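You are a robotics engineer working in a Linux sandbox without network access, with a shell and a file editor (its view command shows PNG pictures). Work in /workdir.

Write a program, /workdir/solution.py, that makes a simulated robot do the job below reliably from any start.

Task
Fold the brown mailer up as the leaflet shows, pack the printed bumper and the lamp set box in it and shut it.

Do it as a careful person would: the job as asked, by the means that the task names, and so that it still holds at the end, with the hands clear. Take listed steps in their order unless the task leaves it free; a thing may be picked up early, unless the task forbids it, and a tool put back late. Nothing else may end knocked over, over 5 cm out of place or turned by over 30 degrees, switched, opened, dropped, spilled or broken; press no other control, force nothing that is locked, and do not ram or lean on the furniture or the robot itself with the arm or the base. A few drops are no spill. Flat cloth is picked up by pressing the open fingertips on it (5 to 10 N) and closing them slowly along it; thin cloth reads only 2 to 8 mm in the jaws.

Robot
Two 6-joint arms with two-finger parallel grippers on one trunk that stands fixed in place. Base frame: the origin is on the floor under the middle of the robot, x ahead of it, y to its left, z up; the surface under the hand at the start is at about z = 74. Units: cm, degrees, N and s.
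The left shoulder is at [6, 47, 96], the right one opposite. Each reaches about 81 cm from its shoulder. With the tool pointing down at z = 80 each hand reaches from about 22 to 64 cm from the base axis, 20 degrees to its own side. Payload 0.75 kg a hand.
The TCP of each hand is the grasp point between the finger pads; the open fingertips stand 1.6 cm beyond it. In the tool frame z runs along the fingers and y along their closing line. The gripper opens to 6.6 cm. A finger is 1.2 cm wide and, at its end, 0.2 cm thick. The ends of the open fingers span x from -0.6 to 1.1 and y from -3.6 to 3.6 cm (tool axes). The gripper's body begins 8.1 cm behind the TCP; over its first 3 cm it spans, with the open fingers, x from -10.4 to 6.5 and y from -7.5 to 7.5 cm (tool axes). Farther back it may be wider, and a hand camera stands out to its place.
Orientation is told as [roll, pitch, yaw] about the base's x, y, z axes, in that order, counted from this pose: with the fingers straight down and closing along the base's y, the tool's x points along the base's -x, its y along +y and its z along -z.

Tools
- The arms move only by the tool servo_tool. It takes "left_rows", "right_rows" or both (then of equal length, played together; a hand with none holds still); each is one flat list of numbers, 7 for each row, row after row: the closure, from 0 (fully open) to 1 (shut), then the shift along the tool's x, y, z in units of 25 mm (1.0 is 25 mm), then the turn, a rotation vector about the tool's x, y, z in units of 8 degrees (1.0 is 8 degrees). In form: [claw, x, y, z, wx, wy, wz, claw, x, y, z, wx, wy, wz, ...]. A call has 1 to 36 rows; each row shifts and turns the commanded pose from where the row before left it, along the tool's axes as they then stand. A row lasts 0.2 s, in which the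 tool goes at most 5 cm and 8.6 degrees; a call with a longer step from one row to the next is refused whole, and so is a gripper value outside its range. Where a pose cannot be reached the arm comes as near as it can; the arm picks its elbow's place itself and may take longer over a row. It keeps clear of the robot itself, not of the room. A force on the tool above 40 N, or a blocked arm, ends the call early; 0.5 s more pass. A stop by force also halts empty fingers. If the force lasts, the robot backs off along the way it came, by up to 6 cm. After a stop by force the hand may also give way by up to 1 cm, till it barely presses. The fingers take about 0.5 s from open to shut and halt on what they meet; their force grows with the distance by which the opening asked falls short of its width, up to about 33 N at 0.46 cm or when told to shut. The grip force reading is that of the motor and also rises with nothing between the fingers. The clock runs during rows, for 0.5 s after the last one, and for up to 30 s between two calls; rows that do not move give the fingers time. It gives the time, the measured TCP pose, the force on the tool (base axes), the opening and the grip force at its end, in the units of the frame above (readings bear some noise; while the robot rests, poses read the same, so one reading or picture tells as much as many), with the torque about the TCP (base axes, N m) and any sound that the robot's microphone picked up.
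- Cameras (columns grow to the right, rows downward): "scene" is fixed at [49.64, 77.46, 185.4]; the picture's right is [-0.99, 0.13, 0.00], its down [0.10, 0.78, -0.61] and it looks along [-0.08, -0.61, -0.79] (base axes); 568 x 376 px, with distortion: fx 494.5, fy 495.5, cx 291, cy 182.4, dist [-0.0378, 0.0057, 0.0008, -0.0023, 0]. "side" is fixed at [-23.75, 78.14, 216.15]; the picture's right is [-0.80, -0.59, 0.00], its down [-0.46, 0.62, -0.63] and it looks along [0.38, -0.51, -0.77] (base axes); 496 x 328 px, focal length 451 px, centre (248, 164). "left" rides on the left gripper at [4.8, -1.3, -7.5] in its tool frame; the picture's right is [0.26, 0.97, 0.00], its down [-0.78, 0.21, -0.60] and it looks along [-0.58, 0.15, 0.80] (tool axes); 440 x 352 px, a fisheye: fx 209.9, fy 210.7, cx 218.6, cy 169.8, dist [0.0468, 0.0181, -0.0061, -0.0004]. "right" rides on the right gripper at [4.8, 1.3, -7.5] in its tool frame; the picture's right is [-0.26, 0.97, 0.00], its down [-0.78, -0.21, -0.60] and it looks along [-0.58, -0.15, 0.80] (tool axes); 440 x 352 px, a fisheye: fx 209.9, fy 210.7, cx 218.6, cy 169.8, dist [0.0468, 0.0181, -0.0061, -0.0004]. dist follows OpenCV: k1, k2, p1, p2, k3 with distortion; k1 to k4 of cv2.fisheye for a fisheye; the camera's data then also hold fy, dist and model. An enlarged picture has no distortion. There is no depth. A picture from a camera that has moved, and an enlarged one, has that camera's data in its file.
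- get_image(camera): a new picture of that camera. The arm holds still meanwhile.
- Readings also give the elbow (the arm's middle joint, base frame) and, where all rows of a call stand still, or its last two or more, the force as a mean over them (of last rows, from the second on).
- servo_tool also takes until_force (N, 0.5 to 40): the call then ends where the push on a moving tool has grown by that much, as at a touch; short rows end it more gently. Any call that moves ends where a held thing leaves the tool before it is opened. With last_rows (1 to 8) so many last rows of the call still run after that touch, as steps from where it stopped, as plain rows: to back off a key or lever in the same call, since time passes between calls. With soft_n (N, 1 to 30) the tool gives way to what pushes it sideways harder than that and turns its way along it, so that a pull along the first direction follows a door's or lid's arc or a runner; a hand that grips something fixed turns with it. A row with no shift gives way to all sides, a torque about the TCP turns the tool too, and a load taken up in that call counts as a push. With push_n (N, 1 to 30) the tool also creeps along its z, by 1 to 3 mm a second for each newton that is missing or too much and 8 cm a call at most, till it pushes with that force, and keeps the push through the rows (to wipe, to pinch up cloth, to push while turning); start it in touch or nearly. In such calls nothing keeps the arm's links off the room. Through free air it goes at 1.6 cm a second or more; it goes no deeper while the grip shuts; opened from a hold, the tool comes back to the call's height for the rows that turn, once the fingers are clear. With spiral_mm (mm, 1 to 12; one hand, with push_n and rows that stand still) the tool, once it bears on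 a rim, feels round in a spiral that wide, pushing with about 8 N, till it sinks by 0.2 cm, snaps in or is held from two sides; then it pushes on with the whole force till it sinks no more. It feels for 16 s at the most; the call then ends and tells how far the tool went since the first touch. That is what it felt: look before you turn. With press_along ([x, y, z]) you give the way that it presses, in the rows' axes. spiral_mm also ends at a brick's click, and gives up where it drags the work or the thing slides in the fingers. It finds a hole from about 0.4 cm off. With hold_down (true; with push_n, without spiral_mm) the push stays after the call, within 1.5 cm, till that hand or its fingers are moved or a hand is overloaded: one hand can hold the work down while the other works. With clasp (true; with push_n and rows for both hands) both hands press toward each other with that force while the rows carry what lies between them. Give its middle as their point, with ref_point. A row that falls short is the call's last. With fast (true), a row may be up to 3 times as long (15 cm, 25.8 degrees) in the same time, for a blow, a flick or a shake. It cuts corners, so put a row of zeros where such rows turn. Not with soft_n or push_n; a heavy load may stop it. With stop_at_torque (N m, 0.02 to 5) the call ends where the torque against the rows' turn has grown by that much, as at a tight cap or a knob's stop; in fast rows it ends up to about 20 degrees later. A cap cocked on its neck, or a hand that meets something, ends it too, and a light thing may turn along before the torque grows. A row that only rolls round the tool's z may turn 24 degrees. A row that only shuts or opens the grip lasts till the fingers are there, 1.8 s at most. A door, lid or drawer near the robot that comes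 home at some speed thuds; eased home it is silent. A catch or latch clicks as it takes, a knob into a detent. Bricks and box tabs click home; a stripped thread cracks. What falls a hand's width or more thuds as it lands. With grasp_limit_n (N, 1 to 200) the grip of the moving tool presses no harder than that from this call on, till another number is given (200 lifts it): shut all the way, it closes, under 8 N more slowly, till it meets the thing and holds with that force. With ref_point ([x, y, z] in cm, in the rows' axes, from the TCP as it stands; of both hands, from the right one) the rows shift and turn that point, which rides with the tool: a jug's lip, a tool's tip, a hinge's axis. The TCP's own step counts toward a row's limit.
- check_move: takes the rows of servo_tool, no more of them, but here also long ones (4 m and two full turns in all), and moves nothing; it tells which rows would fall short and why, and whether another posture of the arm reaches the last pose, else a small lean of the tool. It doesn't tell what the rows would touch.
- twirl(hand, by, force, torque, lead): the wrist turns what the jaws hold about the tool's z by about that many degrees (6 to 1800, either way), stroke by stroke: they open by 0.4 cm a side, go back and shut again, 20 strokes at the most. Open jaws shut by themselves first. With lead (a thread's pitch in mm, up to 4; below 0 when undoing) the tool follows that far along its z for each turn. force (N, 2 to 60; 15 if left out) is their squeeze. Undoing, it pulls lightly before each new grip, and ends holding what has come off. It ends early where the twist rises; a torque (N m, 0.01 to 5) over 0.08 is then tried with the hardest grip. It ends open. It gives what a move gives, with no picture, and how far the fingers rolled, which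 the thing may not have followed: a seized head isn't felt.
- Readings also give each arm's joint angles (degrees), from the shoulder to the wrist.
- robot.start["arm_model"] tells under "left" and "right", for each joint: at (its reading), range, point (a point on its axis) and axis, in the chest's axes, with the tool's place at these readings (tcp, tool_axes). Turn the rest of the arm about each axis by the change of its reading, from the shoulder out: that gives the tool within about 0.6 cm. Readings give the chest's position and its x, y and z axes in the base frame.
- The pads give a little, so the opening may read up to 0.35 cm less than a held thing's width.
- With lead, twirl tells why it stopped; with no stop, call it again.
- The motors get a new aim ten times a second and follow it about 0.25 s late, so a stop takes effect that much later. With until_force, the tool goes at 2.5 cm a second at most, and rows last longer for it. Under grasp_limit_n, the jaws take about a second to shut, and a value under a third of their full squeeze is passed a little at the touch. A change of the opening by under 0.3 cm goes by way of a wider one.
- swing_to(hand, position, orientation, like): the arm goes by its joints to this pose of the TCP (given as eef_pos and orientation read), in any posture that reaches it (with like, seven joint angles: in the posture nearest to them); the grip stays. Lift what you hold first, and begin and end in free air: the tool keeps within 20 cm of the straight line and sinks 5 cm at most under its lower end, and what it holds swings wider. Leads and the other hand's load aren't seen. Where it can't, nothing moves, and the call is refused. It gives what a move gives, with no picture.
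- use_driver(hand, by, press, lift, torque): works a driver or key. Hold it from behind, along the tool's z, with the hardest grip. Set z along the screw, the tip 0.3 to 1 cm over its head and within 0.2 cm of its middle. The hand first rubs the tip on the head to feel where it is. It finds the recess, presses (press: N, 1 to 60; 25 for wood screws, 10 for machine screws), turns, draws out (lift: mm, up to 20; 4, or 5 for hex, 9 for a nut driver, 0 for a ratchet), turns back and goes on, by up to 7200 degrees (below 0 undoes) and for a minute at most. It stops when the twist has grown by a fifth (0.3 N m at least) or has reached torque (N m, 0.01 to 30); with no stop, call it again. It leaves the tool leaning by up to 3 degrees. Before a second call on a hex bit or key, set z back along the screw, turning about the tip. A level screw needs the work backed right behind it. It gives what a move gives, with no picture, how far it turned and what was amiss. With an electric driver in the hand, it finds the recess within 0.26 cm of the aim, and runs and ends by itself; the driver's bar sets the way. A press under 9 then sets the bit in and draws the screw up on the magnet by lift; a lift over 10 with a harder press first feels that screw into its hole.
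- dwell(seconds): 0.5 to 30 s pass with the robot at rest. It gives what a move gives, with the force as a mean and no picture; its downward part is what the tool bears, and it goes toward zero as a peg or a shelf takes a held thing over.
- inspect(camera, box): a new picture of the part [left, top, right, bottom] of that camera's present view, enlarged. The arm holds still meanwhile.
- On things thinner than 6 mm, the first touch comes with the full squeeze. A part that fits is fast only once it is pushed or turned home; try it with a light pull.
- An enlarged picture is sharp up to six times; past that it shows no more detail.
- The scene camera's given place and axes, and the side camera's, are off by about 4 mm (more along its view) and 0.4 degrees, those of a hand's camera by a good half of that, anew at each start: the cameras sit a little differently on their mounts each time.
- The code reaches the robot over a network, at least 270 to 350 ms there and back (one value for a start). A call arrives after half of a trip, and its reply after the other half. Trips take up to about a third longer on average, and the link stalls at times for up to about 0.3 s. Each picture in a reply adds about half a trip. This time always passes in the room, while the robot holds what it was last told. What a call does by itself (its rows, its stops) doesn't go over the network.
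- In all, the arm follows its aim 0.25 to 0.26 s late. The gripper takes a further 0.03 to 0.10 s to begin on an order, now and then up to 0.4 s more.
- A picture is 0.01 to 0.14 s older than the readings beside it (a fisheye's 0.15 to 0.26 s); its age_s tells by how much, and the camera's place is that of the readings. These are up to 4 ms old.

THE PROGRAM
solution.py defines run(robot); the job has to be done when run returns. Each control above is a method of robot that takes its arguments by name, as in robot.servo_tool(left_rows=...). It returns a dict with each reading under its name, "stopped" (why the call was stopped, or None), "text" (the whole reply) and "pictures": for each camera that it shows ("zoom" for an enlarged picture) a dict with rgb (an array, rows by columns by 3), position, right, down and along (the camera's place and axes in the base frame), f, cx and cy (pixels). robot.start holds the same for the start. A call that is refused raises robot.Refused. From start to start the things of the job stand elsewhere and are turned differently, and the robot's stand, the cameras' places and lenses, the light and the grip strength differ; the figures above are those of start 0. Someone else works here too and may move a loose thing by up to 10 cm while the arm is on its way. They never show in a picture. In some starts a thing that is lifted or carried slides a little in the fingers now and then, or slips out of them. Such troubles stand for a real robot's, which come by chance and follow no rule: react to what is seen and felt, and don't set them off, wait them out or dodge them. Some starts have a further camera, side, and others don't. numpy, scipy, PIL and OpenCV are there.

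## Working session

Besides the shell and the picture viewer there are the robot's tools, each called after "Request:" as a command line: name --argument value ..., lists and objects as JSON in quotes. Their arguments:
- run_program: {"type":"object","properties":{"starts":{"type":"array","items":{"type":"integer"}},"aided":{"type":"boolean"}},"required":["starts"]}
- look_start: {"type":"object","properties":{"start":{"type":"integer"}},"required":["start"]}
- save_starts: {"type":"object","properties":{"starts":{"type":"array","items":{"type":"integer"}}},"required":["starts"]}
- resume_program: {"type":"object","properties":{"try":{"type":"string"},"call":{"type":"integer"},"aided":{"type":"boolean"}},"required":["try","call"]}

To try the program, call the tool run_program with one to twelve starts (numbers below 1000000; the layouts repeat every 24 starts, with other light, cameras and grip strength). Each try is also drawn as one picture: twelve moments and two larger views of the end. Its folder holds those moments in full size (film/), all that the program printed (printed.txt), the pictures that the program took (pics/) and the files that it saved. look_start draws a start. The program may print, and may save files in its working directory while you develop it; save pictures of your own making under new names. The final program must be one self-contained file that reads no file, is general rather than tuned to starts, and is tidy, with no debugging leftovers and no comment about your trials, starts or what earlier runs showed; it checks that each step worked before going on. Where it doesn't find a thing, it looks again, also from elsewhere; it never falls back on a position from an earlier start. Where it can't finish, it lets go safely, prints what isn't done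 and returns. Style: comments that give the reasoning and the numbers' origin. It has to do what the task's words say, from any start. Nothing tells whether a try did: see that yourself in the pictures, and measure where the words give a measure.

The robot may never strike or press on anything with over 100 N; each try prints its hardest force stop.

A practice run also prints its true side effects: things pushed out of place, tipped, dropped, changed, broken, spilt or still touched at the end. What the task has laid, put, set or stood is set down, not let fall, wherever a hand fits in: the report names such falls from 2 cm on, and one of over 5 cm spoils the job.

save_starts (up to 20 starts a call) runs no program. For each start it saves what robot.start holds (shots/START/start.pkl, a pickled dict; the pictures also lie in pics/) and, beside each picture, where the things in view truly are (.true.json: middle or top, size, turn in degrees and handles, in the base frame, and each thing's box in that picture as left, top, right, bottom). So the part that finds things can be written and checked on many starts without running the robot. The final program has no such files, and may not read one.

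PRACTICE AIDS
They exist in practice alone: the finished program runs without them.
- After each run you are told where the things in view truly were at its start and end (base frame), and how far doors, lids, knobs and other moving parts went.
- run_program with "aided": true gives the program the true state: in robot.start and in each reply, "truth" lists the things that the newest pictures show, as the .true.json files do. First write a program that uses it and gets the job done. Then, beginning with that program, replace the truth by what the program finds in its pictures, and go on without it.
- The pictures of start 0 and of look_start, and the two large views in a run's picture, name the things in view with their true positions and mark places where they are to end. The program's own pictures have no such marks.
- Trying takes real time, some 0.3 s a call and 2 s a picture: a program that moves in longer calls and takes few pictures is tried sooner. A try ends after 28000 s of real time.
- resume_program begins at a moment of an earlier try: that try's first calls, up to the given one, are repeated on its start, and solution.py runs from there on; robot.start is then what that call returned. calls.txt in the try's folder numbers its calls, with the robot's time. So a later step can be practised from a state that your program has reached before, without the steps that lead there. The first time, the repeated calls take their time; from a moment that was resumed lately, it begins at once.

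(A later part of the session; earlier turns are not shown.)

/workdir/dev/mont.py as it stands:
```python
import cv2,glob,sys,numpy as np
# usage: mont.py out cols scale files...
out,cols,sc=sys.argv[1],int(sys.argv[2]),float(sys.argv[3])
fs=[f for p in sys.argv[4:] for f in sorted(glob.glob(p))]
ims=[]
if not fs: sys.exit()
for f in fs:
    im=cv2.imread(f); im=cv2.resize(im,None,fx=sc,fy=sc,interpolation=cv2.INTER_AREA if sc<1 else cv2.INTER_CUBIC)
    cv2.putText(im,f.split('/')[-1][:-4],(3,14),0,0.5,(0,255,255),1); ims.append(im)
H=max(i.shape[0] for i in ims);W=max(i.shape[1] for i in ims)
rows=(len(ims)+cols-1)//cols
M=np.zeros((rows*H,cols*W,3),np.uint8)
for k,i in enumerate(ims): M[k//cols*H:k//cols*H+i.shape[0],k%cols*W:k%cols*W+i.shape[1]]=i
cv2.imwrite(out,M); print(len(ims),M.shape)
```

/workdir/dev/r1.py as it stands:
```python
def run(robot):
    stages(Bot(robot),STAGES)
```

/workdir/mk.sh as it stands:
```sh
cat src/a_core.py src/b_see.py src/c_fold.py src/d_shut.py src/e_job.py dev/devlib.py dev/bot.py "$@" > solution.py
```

```bash
cd /workdir && for d in runs/07[0-5]_*; do grep -q DONE $d/log.txt && grep -q "MARK close" $d/log.txt && echo "$d $(grep STATE $d/log.txt | tail -1 | cut -c9-110)"; done; python3 dev/mont.py /tmp/m.png 2 1.0 runs/075_start28/pics/556_zoom.png runs/075_start28/pics/555_left.png $(ls runs/075_start24/pics/*zoom.png | tail -1) $(ls runs/075_start69/pics/*zoom.png | tail -1)
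```

```text
runs/070_start0  B91 F89 Lbe90 Lfe90 Li98 Lo90 Lt82 Lw93 Rbe90 Rfe90 Ri99 Ro90 Rt80 Rw100 lid85 tuck94 (array([37.4, -
runs/070_start11  B91 F89 Lbe90 Lfe90 Li99 Lo90 Lt80 Lw94 Rbe90 Rfe90 Ri90 Ro90 Rt89 Rw89 lid91 tuck88 (array([36.9, -0
runs/070_start19  B91 F89 Lbe90 Lfe90 Li99 Lo90 Lt80 Lw92 Rbe91 Rfe90 Ri96 Ro90 Rt83 Rw100 lid91 tuck88 (array([38.3, -
runs/070_start32  B91 F89 Lbe90 Lfe89 Li98 Lo90 Lt82 Lw93 Rbe90 Rfe90 Ri96 Ro90 Rt83 Rw99 lid91 tuck88 (array([37.9, -0
runs/070_start33  B91 F88 Lbe90 Lfe89 Li93 Lo90 Lt86 Lw95 Rbe91 Rfe90 Ri92 Ro90 Rt87 Rw89 lid91 tuck88 (array([38.3, -0
runs/070_start38  B91 F88 Lbe90 Lfe90 Li94 Lo90 Lt85 Lw90 Rbe90 Rfe90 Ri97 Ro90 Rt82 Rw100 lid91 tuck88 (array([37.4, -
runs/070_start40  B91 F89 Lbe90 Lfe90 Li95 Lo90 Lt84 Lw95 Rbe90 Rfe90 Ri94 Ro90 Rt85 Rw100 lid91 tuck88 (array([38.6, -
runs/070_start45  B91 F89 Lbe90 Lfe90 Li97 Lo90 Lt82 Lw93 Rbe91 Rfe90 Ri96 Ro90 Rt84 Rw99 lid91 tuck88 (array([37.7, -0
runs/071_start30  B89 F91 Lbe90 Lfe90 Li97 Lo90 Lt83 Lw98 Rbe90 Rfe90 Ri98 Ro90 Rt81 Rw100 lid94 tuck86 (array([38.9, -
runs/071_start32  B83 F83 Lbe89 Lfe89 Li97 Lo90 Lt82 Lw95 Rbe89 Rfe89 Ri95 Ro90 Rt84 Rw100 lid100 tuck78 (array([39.5, 
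runs/071_start33  B82 F90 Lbe90 Lfe90 Li99 Lo90 Lt80 Lw98 Rbe90 Rfe90 Ri100 Ro90 Rt80 Rw89 lid100 tuck78 (array([38.3, 
runs/071_start45  B85 F89 Lbe89 Lfe90 Li100 Lo90 Lt79 Lw97 Rbe89 Rfe89 Ri98 Ro90 Rt81 Rw99 lid97 tuck81 (array([39. ,  
runs/071_start46  B84 F91 Lbe89 Lfe90 Li98 Lo90 Lt81 Lw100 Rbe90 Rfe90 Ri97 Ro90 Rt82 Rw100 lid98 tuck80 (array([39.8, 
runs/072_start0  B91 F89 Lbe90 Lfe90 Li100 Lo90 Lt79 Lw93 Rbe90 Rfe89 Ri99 Ro90 Rt80 Rw100 lid91 tuck88 (array([37.6, 
runs/072_start19  B91 F89 Lbe90 Lfe90 Li100 Lo90 Lt79 Lw94 Rbe91 Rfe90 Ri91 Ro90 Rt89 Rw95 lid91 tuck88 (array([37.9, -
runs/072_start30  B91 F89 Lbe90 Lfe90 Li92 Lo90 Lt88 Lw91 Rbe91 Rfe90 Ri97 Ro90 Rt82 Rw90 lid91 tuck88 (array([37.4, -0
runs/072_start32  B91 F89 Lbe90 Lfe90 Li96 Lo90 Lt83 Lw92 Rbe90 Rfe90 Ri97 Ro90 Rt82 Rw100 lid91 tuck88 (array([38.1, -
runs/072_start38  B91 F89 Lbe90 Lfe90 Li96 Lo90 Lt83 Lw92 Rbe90 Rfe90 Ri97 Ro90 Rt82 Rw100 lid91 tuck88 (array([37.4, -
runs/072_start40  B91 F89 Lbe90 Lfe90 Li92 Lo90 Lt87 Lw92 Rbe90 Rfe90 Ri97 Ro90 Rt82 Rw95 lid91 tuck88 (array([38.2, -0
runs/072_start45  B91 F89 Lbe90 Lfe90 Li98 Lo90 Lt82 Lw95 Rbe91 Rfe90 Ri94 Ro90 Rt85 Rw100 lid91 tuck88 (array([37.5, -
runs/072_start46  B90 F85 Lbe89 Lfe90 Li99 Lo90 Lt80 Lw100 Rbe90 Rfe90 Ri86 Ro90 Rt93 Rw89 lid93 tuck86 (array([38.2,  
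runs/072_start9  B91 F89 Lbe90 Lfe90 Li95 Lo90 Lt85 Lw93 Rbe90 Rfe90 Ri93 Ro90 Rt86 Rw89 lid91 tuck88 (array([37.2, -0
runs/075_start24  B91 F89 Lbe90 Lfe90 Li98 Lo90 Lt81 Lw93 Rbe91 Rfe90 Ri88 Ro90 Rt91 Rw89 lid91 tuck88 (array([36.9, -0
runs/075_start27  B91 F89 Lbe90 Lfe90 Li96 Lo90 Lt83 Lw92 Rbe91 Rfe90 Ri95 Ro90 Rt84 Rw100 lid91 tuck88 (array([37.1, -
runs/075_start28  B91 F83 Lbe90 Lfe90 Li96 Lo90 Lt83 Lw93 Rbe90 Rfe90 Ri96 Ro90 Rt83 Rw100 lid91 tuck88 (array([37.7, -
runs/075_start35  B91 F89 Lbe90 Lfe90 Li99 Lo90 Lt80 Lw92 Rbe90 Rfe90 Ri98 Ro90 Rt82 Rw100 lid91 tuck88 (array([38.2, -
runs/075_start43  B91 F89 Lbe90 Lfe90 Li92 Lo90 Lt87 Lw94 Rbe91 Rfe90 Ri92 Ro90 Rt87 Rw100 lid91 tuck88 (array([38.3, -
runs/075_start47  B91 F89 Lbe90 Lfe89 Li93 Lo90 Lt87 Lw92 Rbe91 Rfe90 Ri94 Ro90 Rt86 Rw100 lid91 tuck88 (array([38.2, -
runs/075_start54  B91 F89 Lbe90 Lfe90 Li95 Lo90 Lt84 Lw93 Rbe91 Rfe90 Ri97 Ro90 Rt82 Rw89 lid91 tuck88 (array([37.2, -0
runs/075_start69  B87 F91 Lbe89 Lfe90 Li96 Lo90 Lt84 Lw100 Rbe90 Rfe90 Ri91 Ro90 Rt88 Rw90 lid96 tuck83 (array([38.8,  
runs/075_start70  B88 F88 Lbe89 Lfe90 Li98 Lo90 Lt82 Lw97 Rbe89 Rfe89 Ri98 Ro90 Rt82 Rw100 lid95 tuck84 (array([37.8, -
4 (754, 1136, 3)
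```

View /tmp/m.png

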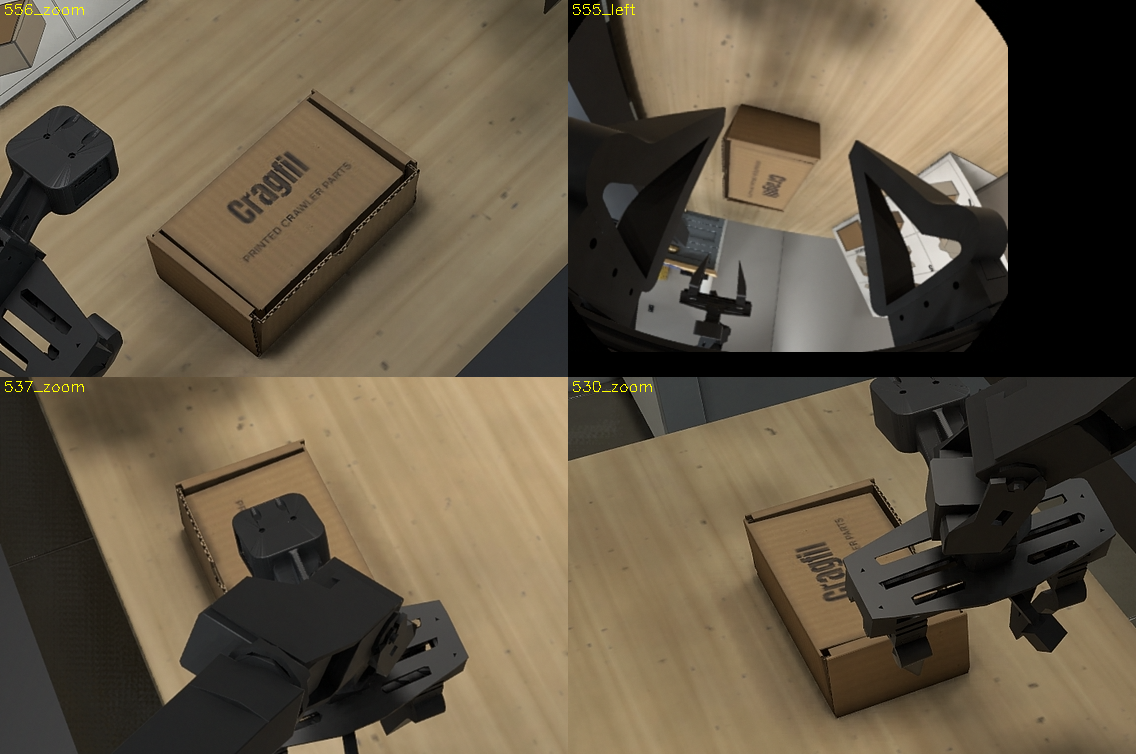

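```bash
cd /workdir && sh mk.sh dev/r1.py && python3 dev/mock.py 6 | tail -5
```

```text
223 roll:17   HH 2.0 cam/rail@0/2
```

Request:
run_program --starts '[55,49,50,58,60,61,63,64,65,66,68,71]' --aided true

```text
start 55: the program ran to its end; ended at 985 s after 467 calls; force stops 0; side effects: none; picture: runs/076_start55/film.png
truly, at the start (base frame, cm): brown mailer middle [35.4, 0.2, 74.1], turned -77.0 degrees; printed bumper middle [50.4, 33.4, 74.8], turned 136.0 degrees; brown mailer inside top [35.8, 0.2, 74.3], turned -77.0 degrees; lamp set box middle [35.5, -34.4, 74.9], turned -30.0 degrees; brown mailer left back ear middle [40.7, 12.4, 74.1], turned to 0.0 degrees (shut 90.0, open 0.0); brown mailer right wall top middle [38.8, -14.4, 74.1], turned to -0.0 degrees (shut 90.0, open 0.0); brown mailer right outer wall middle [38.1, -11.3, 74.1], turned to -0.0 degrees (shut 90.0, open 0.0); brown mailer right inner wall middle [39.5, -17.5, 74.1], turned to -0.0 degrees (shut 90.0, open 0.0); brown mailer left wall top middle [32.1, 14.8, 74.1], turned to -0.0 degrees (shut 90.0, open 0.0); brown mailer left inner wall middle [31.4, 17.8, 74.1], turned to -0.0 degrees (shut 90.0, open 0.0); brown mailer left outer wall middle [32.8, 11.6, 74.1], turned to -0.0 degrees (shut 90.0, open 0.0); brown mailer right back ear middle [45.6, -8.5, 74.1], turned to 0.0 degrees (shut 90.0, open 0.0); brown mailer right front ear middle [30.1, -12.1, 74.1], turned to -0.0 degrees (shut 90.0, open 0.0); brown mailer left lid wing middle [48.8, 13.3, 74.1], turned to 0.0 degrees (shut 90.0, open 0.0); brown mailer left front ear middle [25.3, 8.8, 74.1], turned to -0.0 degrees (shut 90.0, open 0.0); brown mailer back wall middle [43.3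, 2.0, 74.1], turned to -0.0 degrees (shut 90.0, open 0.0)
truly, at the end (base frame, cm): brown mailer middle [30.6, -1.2, 74.1], turned -57.0 degrees; printed bumper middle [29.7, -2.6, 75.1], turned 123.0 degrees; brown mailer inside top [30.9, -1.0, 74.3], turned -57.0 degrees; lamp set box middle [33.9, -2.4, 75.2], turned 124.0 degrees; brown mailer left lid wing middle [28.5, 8.9, 84.9], turned to 22.8 degrees (shut 90.0, open 0.0); brown mailer left wall top middle [26.0, 6.0, 80.0], turned to 83.3 degrees (shut 90.0, open 0.0); brown mailer right lid wing middle [37.0, -6.6, 84.8], turned to 81.3 degrees (shut 90.0, open 0.0); brown mailer right wall top middle [35.2, -8.4, 79.9], turned to 93.9 degrees (shut 90.0, open 0.0); brown mailer left outer wall middle [25.8, 6.2, 77.1], turned to 89.6 degrees (shut 90.0, open 0.0); brown mailer left inner wall middle [26.2, 5.6, 77.2], turned to 96.0 degrees (shut 90.0, open 0.0); brown mailer right front ear middle [32.8, -9.9, 76.9], turned to 89.4 degrees (shut 90.0, open 0.0); brown mailer right outer wall middle [35.4, -8.6, 77.1], turned to 89.5 degrees (shut 90.0, open 0.0); brown mailer right inner wall middle [35.0, -8.0, 77.1], turned to 85.4 degrees (shut 90.0, open 0.0); brown mailer tuck flap middle [31.9, -0.3, 90.1], turned to 78.6 degrees (shut 90.0, open 0.0); brown mailer lid middle [34.4, 1.3, 84.9], turned to 3.9 degrees (shut 90.0, open 0.0); brown mailer back wall middle [34.9, 1.6, 77.1], turned to 91.3 degrees (shut 90.0, open 0.0)
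truly, parts that move: brown mailer left back ear turns from 90 (shut) to 0 (open) degrees: 0 at the start, -73.9 to 172 on the way, 89.5 at the end; brown mailer right wall top turns from 90 (shut) to 0 (open) degrees: -0 at the start, -2.7 to 97.8 on the way, 93.9 at the end; brown mailer right outer wall turns from 90 (shut) to 0 (open) degrees: -0 at the start, -11.8 to 90.6 on the way, 89.5 at the end; brown mailer right inner wall turns from 90 (shut) to 0 (open) degrees: -0 at the start, -0 to 101.3 on the way, 85.4 at the end; brown mailer left wall top turns from 90 (shut) to 0 (open) degrees: -0 at the start, -1.9 to 97.6 on the way, 83.3 at the end; brown mailer left inner wall turns from 90 (shut) to 0 (open) degrees: -0 at the start, -0 to 99.4 on the way, 96 at the end; brown mailer left outer wall turns from 90 (shut) to 0 (open) degrees: -0 at the start, -0 to 90.8 on the way, 89.6 at the end; brown mailer right back ear turns from 90 (shut) to 0 (open) degrees: 0 at the start, -27.8 to 172 on the way, 89.4 at the end

start 49: the program ran to its end; ended at 957 s after 458 calls; force stops 0; side effects: none; picture: runs/076_start49/film.png
truly, at the start (base frame, cm): brown mailer middle [35.4, -9.5, 74.1], turned -71.0 degrees; printed bumper middle [38.8, 18.7, 74.8], turned -49.0 degrees; brown mailer inside top [35.8, -9.4, 74.3], turned -71.0 degrees; lamp set box middle [40.6, -42.3, 74.9], turned -35.0 degrees; brown mailer right inner wall middle [41.4, -26.6, 74.1], turned to -0.0 degrees (shut 90.0, open 0.0); brown mailer left wall top middle [30.4, 4.6, 74.1], turned to -0.0 degrees (shut 90.0, open 0.0); brown mailer left back ear middle [39.3, 3.2, 74.1], turned to 0.0 degrees (shut 90.0, open 0.0); brown mailer left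 outer wall middle [31.5, 1.6, 74.1], turned to -0.0 degrees (shut 90.0, open 0.0); brown mailer left inner wall middle [29.4, 7.6, 74.1], turned to -0.0 degrees (shut 90.0, open 0.0); brown mailer right wall top middle [40.3, -23.7, 74.1], turned to -0.0 degrees (shut 90.0, open 0.0); brown mailer right outer wall middle [39.3, -20.6, 74.1], turned to -0.0 degrees (shut 90.0, open 0.0); brown mailer right front ear middle [31.5, -22.3, 74.1], turned to -0.0 degrees (shut 90.0, open 0.0); brown mailer left lid wing middle [47.2, 5.0, 74.1], turned to 0.0 degrees (shut 90.0, open 0.0); brown mailer left front ear middle [24.4, -2.0, 74.1], turned to -0.0 degrees (shut 90.0, open 0.0); brown mailer right back ear middle [46.4, -17.0, 74.1], turned to 0.0 degrees (shut 90.0, open 0.0); brown mailer back wall middle [43.0, -6.8, 74.1], turned to -0.0 degrees (shut 90.0, open 0.0)
truly, at the end (base frame, cm): brown mailer middle [37.8, -0.4, 74.1], turned -88.0 degrees; printed bumper middle [36.2, -0.8, 75.1], turned -89.0 degrees; brown mailer inside top [38.2, -0.4, 74.3], turned -88.0 degrees; lamp set box middle [40.2, -3.0, 75.2], turned 87.0 degrees; brown mailer left wall top middle [37.5, 8.1, 80.0], turned to 80.6 degrees (shut 90.0, open 0.0); brown mailer left outer wall middle [37.4, 8.5, 77.1], turned to 89.6 degrees (shut 90.0, open 0.0); brown mailer left inner wall middle [37.5, 7.8, 77.2], turned to 98.6 degrees (shut 90.0, open 0.0); brown mailer left lid wing middle [37.6, 7.2, 77.6], turned to 92.7 degrees (shut 90.0, open 0.0); brown mailer right wall top middle [38.2, -8.9, 80.0], turned to 82.9 degrees (shut 90.0, open 0.0); brown mailer right outer wall middle [38.2, -9.2, 77.1], turned to 89.6 degrees (shut 90.0, open 0.0); brown mailer right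 inner wall middle [38.2, -8.5, 77.2], turned to 96.3 degrees (shut 90.0, open 0.0); brown mailer right lid wing middle [38.2, -7.7, 77.6], turned to 100.0 degrees (shut 90.0, open 0.0); brown mailer lid middle [37.8, -0.4, 79.7], turned to 91.3 degrees (shut 90.0, open 0.0); beadlock ring middle [35.5, 37.5, 74.3], turned -90.0 degrees; brown mailer tuck flap middle [32.9, -0.6, 76.9], turned to 88.2 degrees (shut 90.0, open 0.0); brown mailer front wall middle [32.6, -0.6, 77.0], turned to 89.0 degrees (shut 90.0, open 0.0)
truly, parts that move: brown mailer right inner wall turns from 90 (shut) to 0 (open) degrees: -0 at the start, -0 to 108.8 on the way, 96.3 at the end; brown mailer left wall top turns from 90 (shut) to 0 (open) degrees: -0 at the start, -1.7 to 97.2 on the way, 80.6 at the end; brown mailer left back ear turns from 90 (shut) to 0 (open) degrees: 0 at the start, -74.5 to 172 on the way, 89.5 at the end; brown mailer left outer wall turns from 90 (shut) to 0 (open) degrees: -0 at the start, -0.1 to 90.7 on the way, 89.6 at the end; brown mailer left inner wall turns from 90 (shut) to 0 (open) degrees: -0 at the start, -0 to 108.7 on the way, 98.6 at the end; brown mailer right wall top turns from 90 (shut) to 0 (open) degrees: -0 at the start, -1.5 to 96.9 on the way, 82.9 at the end; brown mailer right outer wall turns from 90 (shut) to 0 (open) degrees: -0 at the start, -5.1 to 90.5 on the way, 89.6 at the end; brown mailer right front ear turns from 90 (shut) to 0 (open) degrees: -0 at the start, -4.7 to 172 on the way, 89.5 at the end

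start 50: the program ran to its end; ended at 917 s after 447 calls; force stops 0; side effects: none; picture: runs/076_start50/film.png
truly, at the start (base frame, cm): brown mailer middle [38.2, -2.9, 74.1], turned -58.0 degrees; printed bumper middle [42.0, 29.7, 74.8], turned -71.0 degrees; brown mailer inside top [38.5, -2.7, 74.3], turned -58.0 degrees; lamp set box middle [54.5, -30.9, 74.9], turned -32.0 degrees; brown mailer right front ear middle [37.1, -16.2, 74.1], turned to -0.0 degrees (shut 90.0, open 0.0); brown mailer right outer wall middle [44.4, -12.9, 74.1], turned to -0.0 degrees (shut 90.0, open 0.0); brown mailer right wall top middle [46.1, -15.6, 74.1], turned to -0.0 degrees (shut 90.0, open 0.0); brown mailer right inner wall middle [47.7, -18.3, 74.1], turned to -0.0 degrees (shut 90.0, open 0.0); brown mailer front wall middle [31.4, -7.1, 74.1], turned to 0.0 degrees (shut 90.0, open 0.0); brown mailer left inner wall middle [28.7, 12.6, 74.1], turned to -0.0 degrees (shut 90.0, open 0.0); brown mailer right back ear middle [50.6, -7.9, 74.1], turned to 0.0 degrees (shut 90.0, open 0.0); brown mailer left wall top middle [30.3, 9.9, 74.1], turned to -0.0 degrees (shut 90.0, open 0.0); brown mailer left outer wall middle [32.0, 7.1, 74.1], turned to -0.0 degrees (shut 90.0, open 0.0); brown mailer left back ear middle [39.3, 10.4, 74.1], turned to 0.0 degrees (shut 90.0, open 0.0); brown mailer back wall middle [45.1, 1.4, 74.1], turned to -0.0 degrees (shut 90.0, open 0.0); brown mailer left front ear middle [25.8, 2.1, 74.1], turned to -0.0 degrees (shut 90.0, open 0.0)
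truly, at the end (base frame, cm): brown mailer middle [38.9, -0.3, 74.1], turned -90.0 degrees; printed bumper middle [37.4, -0.2, 75.1], turned -93.0 degrees; brown mailer inside top [39.3, -0.3, 74.3], turned -90.0 degrees; lamp set box middle [41.0, -2.5, 75.2], turned 90.0 degrees; brown mailer left wall top middle [38.8, 8.3, 80.0], turned to 81.0 degrees (shut 90.0, open 0.0); brown mailer left outer wall middle [38.8, 8.6, 77.1], turned to 89.6 degrees (shut 90.0, open 0.0); brown mailer left front ear middle [35.6, 8.2, 77.2], turned to 89.5 degrees (shut 90.0, open 0.0); brown mailer left inner wall middle [38.8, 7.9, 77.2], turned to 98.2 degrees (shut 90.0, open 0.0); brown mailer left lid wing middle [38.9, 7.3, 77.6], turned to 95.0 degrees (shut 90.0, open 0.0); brown mailer right wall top middle [38.9, -8.8, 80.0], turned to 81.3 degrees (shut 90.0, open 0.0); brown mailer right front ear middle [35.6, -8.8, 77.2], turned to 89.7 degrees (shut 90.0, open 0.0); brown mailer right outer wall middle [38.9, -9.1, 77.1], turned to 89.6 degrees (shut 90.0, open 0.0); brown mailer right inner wall middle [38.9, -8.4, 77.2], turned to 97.9 degrees (shut 90.0, open 0.0); brown mailer right lid wing middle [39.0, -7.6, 77.6], turned to 99.7 degrees (shut 90.0, open 0.0); brown mailer lid middle [38.9, -0.3, 79.7], turned to 91.3 degrees (shut 90.0, open 0.0); brown mailer tuck flap middle [34.0, -0.3, 76.9], turned to 88.0 degrees (shut 90.0, open 0.0)
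truly, parts that move: brown mailer right front ear turns from 90 (shut) to 0 (open) degrees: -0 at the start, -5.3 to 172 on the way, 89.7 at the end; brown mailer right outer wall turns from 90 (shut) to 0 (open) degrees: -0 at the start, -6.8 to 91.2 on the way, 89.6 at the end; brown mailer right wall top turns from 90 (shut) to 0 (open) degrees: -0 at the start, -1 to 96.7 on the way, 81.3 at the end; brown mailer right inner wall turns from 90 (shut) to 0 (open) degrees: -0 at the start, -0 to 110.4 on the way, 97.9 at the end; brown mailer front wall turns from 90 (shut) to 0 (open) degrees: 0 at the start, 0 to 138.5 on the way, 82.7 at the end; brown mailer left inner wall turns from 90 (shut) to 0 (open) degrees: -0 at the start, -0 to 108.8 on the way, 98.2 at the end; brown mailer right back ear turns from 90 (shut) to 0 (open) degrees: 0 at the start, -21.4 to 172 on the way, 91.1 at the end; brown mailer left wall top turns from 90 (shut) to 0 (open) degrees: -0 at the start, -2.5 to 98.4 on the way, 81 at the end

start 58: the program ran to its end; ended at 908 s after 448 calls; force stops 0; side effects: none; picture: runs/076_start58/film.png
truly, at the start (base frame, cm): brown mailer middle [31.7, 1.8, 74.1], turned -117.0 degrees; printed bumper middle [53.8, 19.4, 74.8], turned -78.0 degrees; brown mailer inside top [32.0, 1.6, 74.3], turned -117.0 degrees; lamp set box middle [34.3, -28.1, 74.9], turned -163.0 degrees; brown mailer right back ear middle [33.8, -11.4, 74.1], turned to 0.0 degrees (shut 90.0, open 0.0); brown mailer right wall top middle [24.8, -11.5, 74.1], turned to -0.0 degrees (shut 90.0, open 0.0); brown mailer right inner wall middle [23.4, -14.3, 74.1], turned to -0.0 degrees (shut 90.0, open 0.0); brown mailer right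 outer wall middle [26.3, -8.7, 74.1], turned to -0.0 degrees (shut 90.0, open 0.0); brown mailer right lid wing middle [41.4, -14.2, 74.1], turned to 0.0 degrees (shut 90.0, open 0.0); brass weight ring middle [28.0, 69.5, 75.3], turned -90.0 degrees; back rim half middle [35.5, 80.5, 74.8], turned -70.0 degrees; wheel stand middle [41.5, 66.5, 77.6], turned -90.0 degrees; brown mailer back wall middle [38.8, -1.9, 74.1], turned to -0.0 degrees (shut 90.0, open 0.0); brown mailer right front ear middle [19.7, -4.1, 74.1], turned to -0.0 degrees (shut 90.0, open 0.0); axle nut middle [27.5, 61.0, 74.8], turned -90.0 degrees; brown mailer lid middle [45.8, -5.5, 74.1], turned to -0.0 degrees (shut 90.0, open 0.0)
truly, at the end (base frame, cm): brown mailer middle [37.6, -1.0, 74.1], turned -89.0 degrees; printed bumper middle [35.8, -1.0, 75.1], turned -93.0 degrees; lamp set box middle [40.0, -3.3, 75.2], turned -90.0 degrees; brown mailer left wall top middle [37.4, 7.5, 80.0], turned to 82.9 degrees (shut 90.0, open 0.0); brown mailer left outer wall middle [37.4, 7.8, 77.1], turned to 89.6 degrees (shut 90.0, open 0.0); brown mailer right wall top middle [37.8, -9.6, 80.0], turned to 84.2 degrees (shut 90.0, open 0.0); brown mailer left inner wall middle [37.4, 7.1, 77.2], turned to 96.3 degrees (shut 90.0, open 0.0); brown mailer left lid wing middle [37.5, 6.6, 77.6], turned to 91.8 degrees (shut 90.0, open 0.0); brown mailer right outer wall middle [37.8, -9.9, 77.1], turned to 89.6 degrees (shut 90.0, open 0.0); brown mailer right inner wall middle [37.8, -9.2, 77.2], turned to 95.0 degrees (shut 90.0, open 0.0); brown mailer right lid wing middle [37.8, -8.4, 77.6], turned to 99.9 degrees (shut 90.0, open 0.0); brown mailer right back ear middle [40.6, -9.5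, 76.9], turned to 90.0 degrees (shut 90.0, open 0.0); brown mailer lid middle [37.6, -1.0, 79.7], turned to 91.3 degrees (shut 90.0, open 0.0); brown mailer tuck flap middle [32.7, -1.1, 76.9], turned to 88.2 degrees (shut 90.0, open 0.0); brown mailer front wall middle [32.4, -1.1, 77.0], turned to 88.5 degrees (shut 90.0, open 0.0); beadlock ring middle [35.5, 52.5, 74.3], turned -90.0 degrees
truly, parts that move: brown mailer right back ear turns from 90 (shut) to 0 (open) degrees: 0 at the start, -26.3 to 172 on the way, 90 at the end; brown mailer right wall top turns from 90 (shut) to 0 (open) degrees: -0 at the start, -1 to 100.7 on the way, 84.2 at the end; brown mailer right inner wall turns from 90 (shut) to 0 (open) degrees: -0 at the start, -0 to 99.1 on the way, 95 at the end; brown mailer right outer wall turns from 90 (shut) to 0 (open) degrees: -0 at the start, -9.6 to 90.6 on the way, 89.6 at the end; brown mailer right lid wing turns from 90 (shut) to 0 (open) degrees: 0 at the start, 0 to 172 on the way, 99.9 at the end; brown mailer back wall turns from 90 (shut) to 0 (open) degrees: -0 at the start, -0 to 147.2 on the way, 91.3 at the end; brown mailer right front ear turns from 90 (shut) to 0 (open) degrees: -0 at the start, -6.8 to 172 on the way, 89.6 at the end; brown mailer lid turns from 90 (shut) to 0 (open) degrees: -0 at the start, -55.1 to 91.4 on the way, 91.3 at the end

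start 60: the program ran to its end; ended at 952 s after 464 calls; force stops 0; side effects: none; picture: runs/076_start60/film.png
truly, at the start (base frame, cm): brown mailer middle [34.9, -3.2, 74.1], turned -111.0 degrees; printed bumper middle [41.5, 21.8, 74.8], turned 5.0 degrees; brown mailer inside top [35.3, -3.3, 74.3], turned -111.0 degrees; lamp set box middle [31.8, -30.3, 74.9], turned -34.0 degrees; brown mailer right lid wing middle [46.2, -18.1, 74.1], turned to 0.0 degrees (shut 90.0, open 0.0); brown mailer left front ear middle [31.5, 9.7, 74.1], turned to -0.0 degrees (shut 90.0, open 0.0); brown mailer right back ear middle [38.4, -16.1, 74.1], turned to 0.0 degrees (shut 90.0, open 0.0); brown mailer front wall middle [27.5, -0.3, 74.1], turned to 0.0 degrees (shut 90.0, open 0.0); brown mailer left outer wall middle [39.2, 7.8, 74.1], turned to -0.0 degrees (shut 90.0, open 0.0); brown mailer right inner wall middle [28.3, -20.1, 74.1], turned to -0.0 degrees (shut 90.0, open 0.0); brown mailer right wall top middle [29.4, -17.1, 74.1], turned to -0.0 degrees (shut 90.0, open 0.0); brown mailer left wall top middle [40.4, 10.8, 74.1], turned to -0.0 degrees (shut 90.0, open 0.0); brown mailer right outer wall middle [30.6, -14.1, 74.1], turned to -0.0 degrees (shut 90.0, open 0.0); brown mailer left inner wall middle [41.5, 13.7, 74.1], turned to -0.0 degrees (shut 90.0, open 0.0); brown mailer lid middle [49.8, -9.0, 74.1], turned to -0.0 degrees (shut 90.0, open 0.0); brown mailer right front ear middle [23.6, -10.3, 74.1], turned to -0.0 degrees (shut 90.0, open 0.0)
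truly, at the end (base frame, cm): brown mailer middle [37.6, -0.6, 74.1], turned -87.0 degrees; printed bumper middle [36.0, -0.6, 75.1], turned -89.0 degrees; brown mailer inside top [38.0, -0.6, 74.3], turned -87.0 degrees; lamp set box middle [39.8, -2.9, 75.2], turned 93.0 degrees; brown mailer left wall top middle [37.1, 7.9, 80.0], turned to 82.2 degrees (shut 90.0, open 0.0); brown mailer left outer wall middle [37.1, 8.2, 77.1], turned to 89.6 degrees (shut 90.0, open 0.0); brown mailer right wall top middle [38.0, -9.1, 80.0], turned to 82.9 degrees (shut 90.0, open 0.0); brown mailer left inner wall middle [37.2, 7.5, 77.2], turned to 97.1 degrees (shut 90.0, open 0.0); brown mailer left lid wing middle [37.3, 7.0, 77.6], turned to 92.4 degrees (shut 90.0, open 0.0); brown mailer right front ear middle [35.0, -9.3, 77.0], turned to 89.8 degrees (shut 90.0, open 0.0); brown mailer right outer wall middle [38.0, -9.5, 77.1], turned to 89.6 degrees (shut 90.0, open 0.0); brown mailer right inner wall middle [38.0, -8.7, 77.2], turned to 96.4 degrees (shut 90.0, open 0.0); brown mailer right lid wing middle [38.0, -8.0, 77.6], turned to 97.1 degrees (shut 90.0, open 0.0); brown mailer lid middle [37.6, -0.6, 79.7], turned to 91.3 degrees (shut 90.0, open 0.0); brown mailer back wall middle [42.6, -0.4, 77.1], turned to 91.3 degrees (shut 90.0, open 0.0); brown mailer tuck flap middle [32.7, -0.9, 76.9], turned to 88.2 degrees (shut 90.0, open 0.0)
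truly, parts that move: brown mailer right lid wing turns from 90 (shut) to 0 (open) degrees: 0 at the start, 0 to 172 on the way, 97.1 at the end; brown mailer left front ear turns from 90 (shut) to 0 (open) degrees: -0 at the start, -38.8 to 172 on the way, 89.5 at the end; brown mailer right back ear turns from 90 (shut) to 0 (open) degrees: 0 at the start, -25.4 to 172 on the way, 89.8 at the end; brown mailer front wall turns from 90 (shut) to 0 (open) degrees: 0 at the start, -0.1 to 140 on the way, 88.1 at the end; brown mailer left outer wall turns from 90 (shut) to 0 (open) degrees: -0 at the start, -0 to 90.8 on the way, 89.6 at the end; brown mailer right inner wall turns from 90 (shut) to 0 (open) degrees: -0 at the start, -0 to 100.7 on the way, 96.4 at the end; brown mailer right wall top turns from 90 (shut) to 0 (open) degrees: -0 at the start, -0.6 to 98.2 on the way, 82.9 at the end; brown mailer left wall top turns from 90 (shut) to 0 (open) degrees: -0 at the start, -0 to 98.7 on the way, 82.2 at the end

start 61: the program ran to its end; ended at 932 s after 468 calls; force stops 0; side effects: none; picture: runs/076_start61/film.png
truly, at the start (base frame, cm): brown mailer middle [32.1, 2.6, 74.1], turned -110.0 degrees; printed bumper middle [33.8, 30.9, 74.8], turned 129.0 degrees; brown mailer inside top [32.5, 2.5, 74.3], turned -110.0 degrees; lamp set box middle [36.5, -24.6, 74.9], turned 167.0 degrees; brown mailer right back ear middle [35.9, -10.2, 74.1], turned to 0.0 degrees (shut 90.0, open 0.0); brown mailer right outer wall middle [28.1, -8.4, 74.1], turned to -0.0 degrees (shut 90.0, open 0.0); brown mailer right wall top middle [27.0, -11.5, 74.1], turned to -0.0 degrees (shut 90.0, open 0.0); brown mailer back wall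 middle [39.7, -0.1, 74.1], turned to -0.0 degrees (shut 90.0, open 0.0); brown mailer right lid wing middle [43.8, -12.0, 74.1], turned to 0.0 degrees (shut 90.0, open 0.0); brown mailer right inner wall middle [25.9, -14.4, 74.1], turned to -0.0 degrees (shut 90.0, open 0.0); brown mailer left front ear middle [28.3, 15.4, 74.1], turned to -0.0 degrees (shut 90.0, open 0.0); brown mailer right front ear middle [21.0, -4.8, 74.1], turned to -0.0 degrees (shut 90.0, open 0.0); brown mailer lid middle [47.1, -2.8, 74.1], turned to -0.0 degrees (shut 90.0, open 0.0); brown mailer left outer wall middle [36.1, 13.7, 74.1], turned to -0.0 degrees (shut 90.0, open 0.0); brown mailer left wall top middle [37.2, 16.7, 74.1], turned to -0.0 degrees (shut 90.0, open 0.0); brown mailer left inner wall middle [38.3, 19.7, 74.1], turned to -0.0 degrees (shut 90.0, open 0.0)
truly, at the end (base frame, cm): brown mailer middle [37.0, -0.5, 74.1], turned -88.0 degrees; printed bumper middle [35.3, -0.9, 75.1], turned 87.0 degrees; lamp set box middle [39.4, -2.6, 75.2], turned -87.0 degrees; brown mailer left wall top middle [36.6, 8.0, 80.0], turned to 82.4 degrees (shut 90.0, open 0.0); brown mailer left outer wall middle [36.6, 8.3, 77.1], turned to 89.6 degrees (shut 90.0, open 0.0); brown mailer right wall top middle [37.3, -9.0, 79.9], turned to 93.8 degrees (shut 90.0, open 0.0); brown mailer left inner wall middle [36.6, 7.6, 77.2], turned to 96.8 degrees (shut 90.0, open 0.0); brown mailer left lid wing middle [36.8, 7.1, 77.6], turned to 92.4 degrees (shut 90.0, open 0.0); brown mailer right outer wall middle [37.3, -9.4, 77.1], turned to 89.6 degrees (shut 90.0, open 0.0); brown mailer right lid wing middle [37.4, -8.2, 77.6], turned to 89.1 degrees (shut 90.0, open 0.0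); brown mailer right inner wall middle [37.3, -8.7, 77.1], turned to 85.5 degrees (shut 90.0, open 0.0); brown mailer lid middle [37.0, -0.5, 79.7], turned to 91.3 degrees (shut 90.0, open 0.0); brown mailer back wall middle [42.1, -0.3, 77.1], turned to 91.3 degrees (shut 90.0, open 0.0); brown mailer tuck flap middle [32.1, -0.7, 76.9], turned to 88.2 degrees (shut 90.0, open 0.0); brown mailer front wall middle [31.8, -0.7, 77.0], turned to 89.0 degrees (shut 90.0, open 0.0); beadlock ring middle [35.5, 52.5, 74.3], turned -90.0 degrees
truly, parts that move: brown mailer right back ear turns from 90 (shut) to 0 (open) degrees: 0 at the start, -24 to 172 on the way, 91.1 at the end; brown mailer right outer wall turns from 90 (shut) to 0 (open) degrees: -0 at the start, -8.9 to 90.5 on the way, 89.6 at the end; brown mailer right wall top turns from 90 (shut) to 0 (open) degrees: -0 at the start, -1.4 to 97.8 on the way, 93.8 at the end; brown mailer back wall turns from 90 (shut) to 0 (open) degrees: -0 at the start, -0.1 to 146.5 on the way, 91.3 at the end; brown mailer right lid wing turns from 90 (shut) to 0 (open) degrees: 0 at the start, 0 to 172 on the way, 89.1 at the end; brown mailer right inner wall turns from 90 (shut) to 0 (open) degrees: -0 at the start, -0 to 107.9 on the way, 85.5 at the end; brown mailer left front ear turns from 90 (shut) to 0 (open) degrees: -0 at the start, -38.6 to 172 on the way, 89.5 at the end; brown mailer right front ear turns from 90 (shut) to 0 (open) degrees: -0 at the start, -6.7 to 172 on the way, 89.5 at the end

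start 63: the program ran to its end; ended at 1060 s after 517 calls; force stops 0; side effects: none; picture: runs/076_start63/film.png
truly, at the start (base frame, cm): brown mailer middle [43.9, 8.3, 74.1], turned 124.0 degrees; printed bumper middle [50.9, 31.4, 74.8], turned 151.0 degrees; brown mailer inside top [43.6, 8.1, 74.3], turned 124.0 degrees; lamp set box middle [43.6, -33.7, 74.9], turned 157.0 degrees; brown mailer right front ear middle [44.5, 21.6, 74.1], turned to -0.0 degrees (shut 90.0, open 0.0); brown mailer right inner wall middle [33.8, 23.3, 74.1], turned to -0.0 degrees (shut 90.0, open 0.0); brown mailer right wall top middle [35.6, 20.7, 74.1], turned to -0.0 degrees (shut 90.0, open 0.0); brown mailer right outer wall middle [37.4, 18.0, 74.1], turned to -0.0 degrees (shut 90.0, open 0.0); beadlock ring middle [40.5, 42.5, 74.3], turned -90.0 degrees; front rim half middle [50.0, 42.5, 75.3], turned -75.0 degrees; brown mailer tuck flap middle [24.5, -4.8, 74.1], turned to -0.0 degrees (shut 90.0, open 0.0); brown mailer lid middle [30.7, -0.6, 74.1], turned to -0.0 degrees (shut 90.0, open 0.0); brown mailer left lid wing middle [36.2, -8.8, 74.1], turned to 0.0 degrees (shut 90.0, open 0.0); brown mailer front wall middle [50.6, 12.8, 74.1], turned to 0.0 degrees (shut 90.0, open 0.0); brown mailer right back ear middle [31.4, 12.8, 74.1], turned to 0.0 degrees (shut 90.0, open 0.0); centre cap middle [32.5, 44.5, 74.5], turned -90.0 degrees
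truly, at the end (base frame, cm): brown mailer middle [37.3, -0.8, 74.1], turned -88.0 degrees; printed bumper middle [35.5, -1.0, 75.1], turned 89.0 degrees; brown mailer inside top [37.7, -0.8, 74.3], turned -88.0 degrees; lamp set box middle [39.5, -3.3, 75.2], turned -87.0 degrees; brown mailer left wall top middle [36.9, 7.7, 80.0], turned to 86.4 degrees (shut 90.0, open 0.0); brown mailer left outer wall middle [36.9, 8.1, 77.1], turned to 89.5 degrees (shut 90.0, open 0.0); brown mailer right wall top middle [37.6, -9.3, 79.9], turned to 93.8 degrees (shut 90.0, open 0.0); brown mailer left inner wall middle [36.9, 7.4, 77.2], turned to 92.9 degrees (shut 90.0, open 0.0); brown mailer right outer wall middle [37.6, -9.6, 77.1], turned to 89.6 degrees (shut 90.0, open 0.0); brown mailer right lid wing middle [37.7, -8.5, 77.6], turned to 89.1 degrees (shut 90.0, open 0.0); brown mailer right inner wall middle [37.6, -8.9, 77.1], turned to 85.5 degrees (shut 90.0, open 0.0); brown mailer lid middle [37.3, -0.8, 79.7], turned to 91.3 degrees (shut 90.0, open 0.0); brown mailer back wall middle [42.3, -0.6, 77.1], turned to 91.3 degrees (shut 90.0, open 0.0); brown mailer tuck flap middle [32.4, -1.0, 76.9], turned to 88.2 degrees (shut 90.0, open 0.0); brown mailer front wall middle [32.1, -1.0, 77.0], turned to 89.0 degrees (shut 90.0, open 0.0); beadlock ring middle [40.5, 42.5, 74.3], turned -90.0 degrees
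truly, parts that move: brown mailer right front ear turns from 90 (shut) to 0 (open) degrees: -0 at the start, -6.7 to 172 on the way, 89.5 at the end; brown mailer right inner wall turns from 90 (shut) to 0 (open) degrees: -0 at the start, -0 to 99.2 on the way, 85.5 at the end; brown mailer right wall top turns from 90 (shut) to 0 (open) degrees: -0 at the start, -0.6 to 97.8 on the way, 93.8 at the end; brown mailer right outer wall turns from 90 (shut) to 0 (open) degrees: -0 at the start, -8.5 to 90.7 on the way, 89.6 at the end; brown mailer tuck flap turns from 90 (shut) to 0 (open) degrees: -0 at the start, -1 to 126.8 on the way, 88.2 at the end; brown mailer lid turns from 90 (shut) to 0 (open) degrees: -0 at the start, -63.8 to 91.4 on the way, 91.3 at the end; brown mailer left lid wing turns from 90 (shut) to 0 (open) degrees: 0 at the start, 0 to 172 on the way, 93.6 at the end; brown mailer front wall turns from 90 (shut) to 0 (open) degrees: 0 at the start, -0.1 to 139.6 on the way, 89 at the end

start 64: the program ran to its end; ended at 936 s after 452 calls; force stops 0; side effects: none; picture: runs/076_start64/film.png
truly, at the start (base frame, cm): brown mailer middle [35.7, -4.7, 74.1], turned -77.0 degrees; printed bumper middle [40.4, 25.1, 74.8], turned 143.0 degrees; brown mailer inside top [36.1, -4.6, 74.3], turned -77.0 degrees; lamp set box middle [45.6, -32.2, 74.9], turned -17.0 degrees; brown mailer left inner wall middle [31.6, 13.0, 74.1], turned to -0.0 degrees (shut 90.0, open 0.0); brown mailer left wall top middle [32.3, 9.9, 74.1], turned to -0.0 degrees (shut 90.0, open 0.0); brown mailer left outer wall middle [33.0, 6.8, 74.1], turned to -0.0 degrees (shut 90.0, open 0.0); brown mailer left back ear middle [41.0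, 7.6, 74.1], turned to 0.0 degrees (shut 90.0, open 0.0); brown mailer left front ear middle [25.6, 4.0, 74.1], turned to -0.0 degrees (shut 90.0, open 0.0); brown mailer right front ear middle [30.4, -16.9, 74.1], turned to -0.0 degrees (shut 90.0, open 0.0); brown mailer right outer wall middle [38.4, -16.1, 74.1], turned to -0.0 degrees (shut 90.0, open 0.0); brown mailer front wall middle [27.9, -6.5, 74.1], turned to 0.0 degrees (shut 90.0, open 0.0); brown mailer right wall top middle [39.1, -19.3, 74.1], turned to -0.0 degrees (shut 90.0, open 0.0); brown mailer left lid wing middle [49.0, 8.5, 74.1], turned to 0.0 degrees (shut 90.0, open 0.0); brown mailer right inner wall middle [39.8, -22.3, 74.1], turned to -0.0 degrees (shut 90.0, open 0.0); brown mailer back wall middle [43.6, -2.8, 74.1], turned to -0.0 degrees (shut 90.0, open 0.0)
truly, at the end (base frame, cm): printed bumper middle [36.9, -0.3, 75.1], turned 90.0 degrees; lamp set box middle [40.5, -2.6, 75.2], turned 89.0 degrees; brown mailer left wall top middle [38.4, 8.1, 80.0], turned to 84.2 degrees (shut 90.0, open 0.0); brown mailer left outer wall middle [38.4, 8.4, 77.1], turned to 89.5 degrees (shut 90.0, open 0.0); brown mailer left inner wall middle [38.4, 7.7, 77.2], turned to 95.1 degrees (shut 90.0, open 0.0); brown mailer right wall top middle [38.6, -9.0, 80.0], turned to 86.4 degrees (shut 90.0, open 0.0); brown mailer left lid wing middle [38.5, 7.0, 77.6], turned to 96.9 degrees (shut 90.0, open 0.0); brown mailer right front ear middle [35.6, -9.0, 76.9], turned to 89.6 degrees (shut 90.0, open 0.0); brown mailer right outer wall middle [38.6, -9.3, 77.1], turned to 89.5 degrees (shut 90.0, open 0.0); brown mailer right inner wall middle [38.6, -8.6, 77.2], turned to 92.9 degrees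 (shut 90.0, open 0.0); brown mailer right lid wing middle [38.6, -7.8, 77.6], turned to 100.1 degrees (shut 90.0, open 0.0); brown mailer lid middle [38.5, -0.5, 79.7], turned to 91.3 degrees (shut 90.0, open 0.0); brown mailer tuck flap middle [33.6, -0.5, 76.9], turned to 88.2 degrees (shut 90.0, open 0.0); brown mailer front wall middle [33.3, -0.5, 77.0], turned to 89.0 degrees (shut 90.0, open 0.0); beadlock ring middle [40.5, 47.5, 74.3], turned -90.0 degrees; front rim half middle [50.0, 47.5, 75.3], turned -75.0 degrees
truly, parts that move: brown mailer left inner wall turns from 90 (shut) to 0 (open) degrees: -0 at the start, -0.1 to 98.7 on the way, 95.1 at the end; brown mailer left wall top turns from 90 (shut) to 0 (open) degrees: -0 at the start, -0.6 to 97.9 on the way, 84.2 at the end; brown mailer left outer wall turns from 90 (shut) to 0 (open) degrees: -0 at the start, -0.1 to 90.8 on the way, 89.5 at the end; brown mailer left back ear turns from 90 (shut) to 0 (open) degrees: 0 at the start, -77.7 to 172 on the way, 89.5 at the end; brown mailer left front ear turns from 90 (shut) to 0 (open) degrees: -0 at the start, -38.5 to 172 on the way, 89.5 at the end; brown mailer right front ear turns from 90 (shut) to 0 (open) degrees: -0 at the start, -5.4 to 172 on the way, 89.6 at the end; brown mailer right outer wall turns from 90 (shut) to 0 (open) degrees: -0 at the start, -9.3 to 90.6 on the way, 89.5 at the end; brown mailer front wall turns from 90 (shut) to 0 (open) degrees: 0 at the start, 0 to 138.6 on the way, 89 at the end

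start 65: the program ran to its end; ended at 918 s after 450 calls; force stops 0; side effects: none; picture: runs/076_start65/film.png
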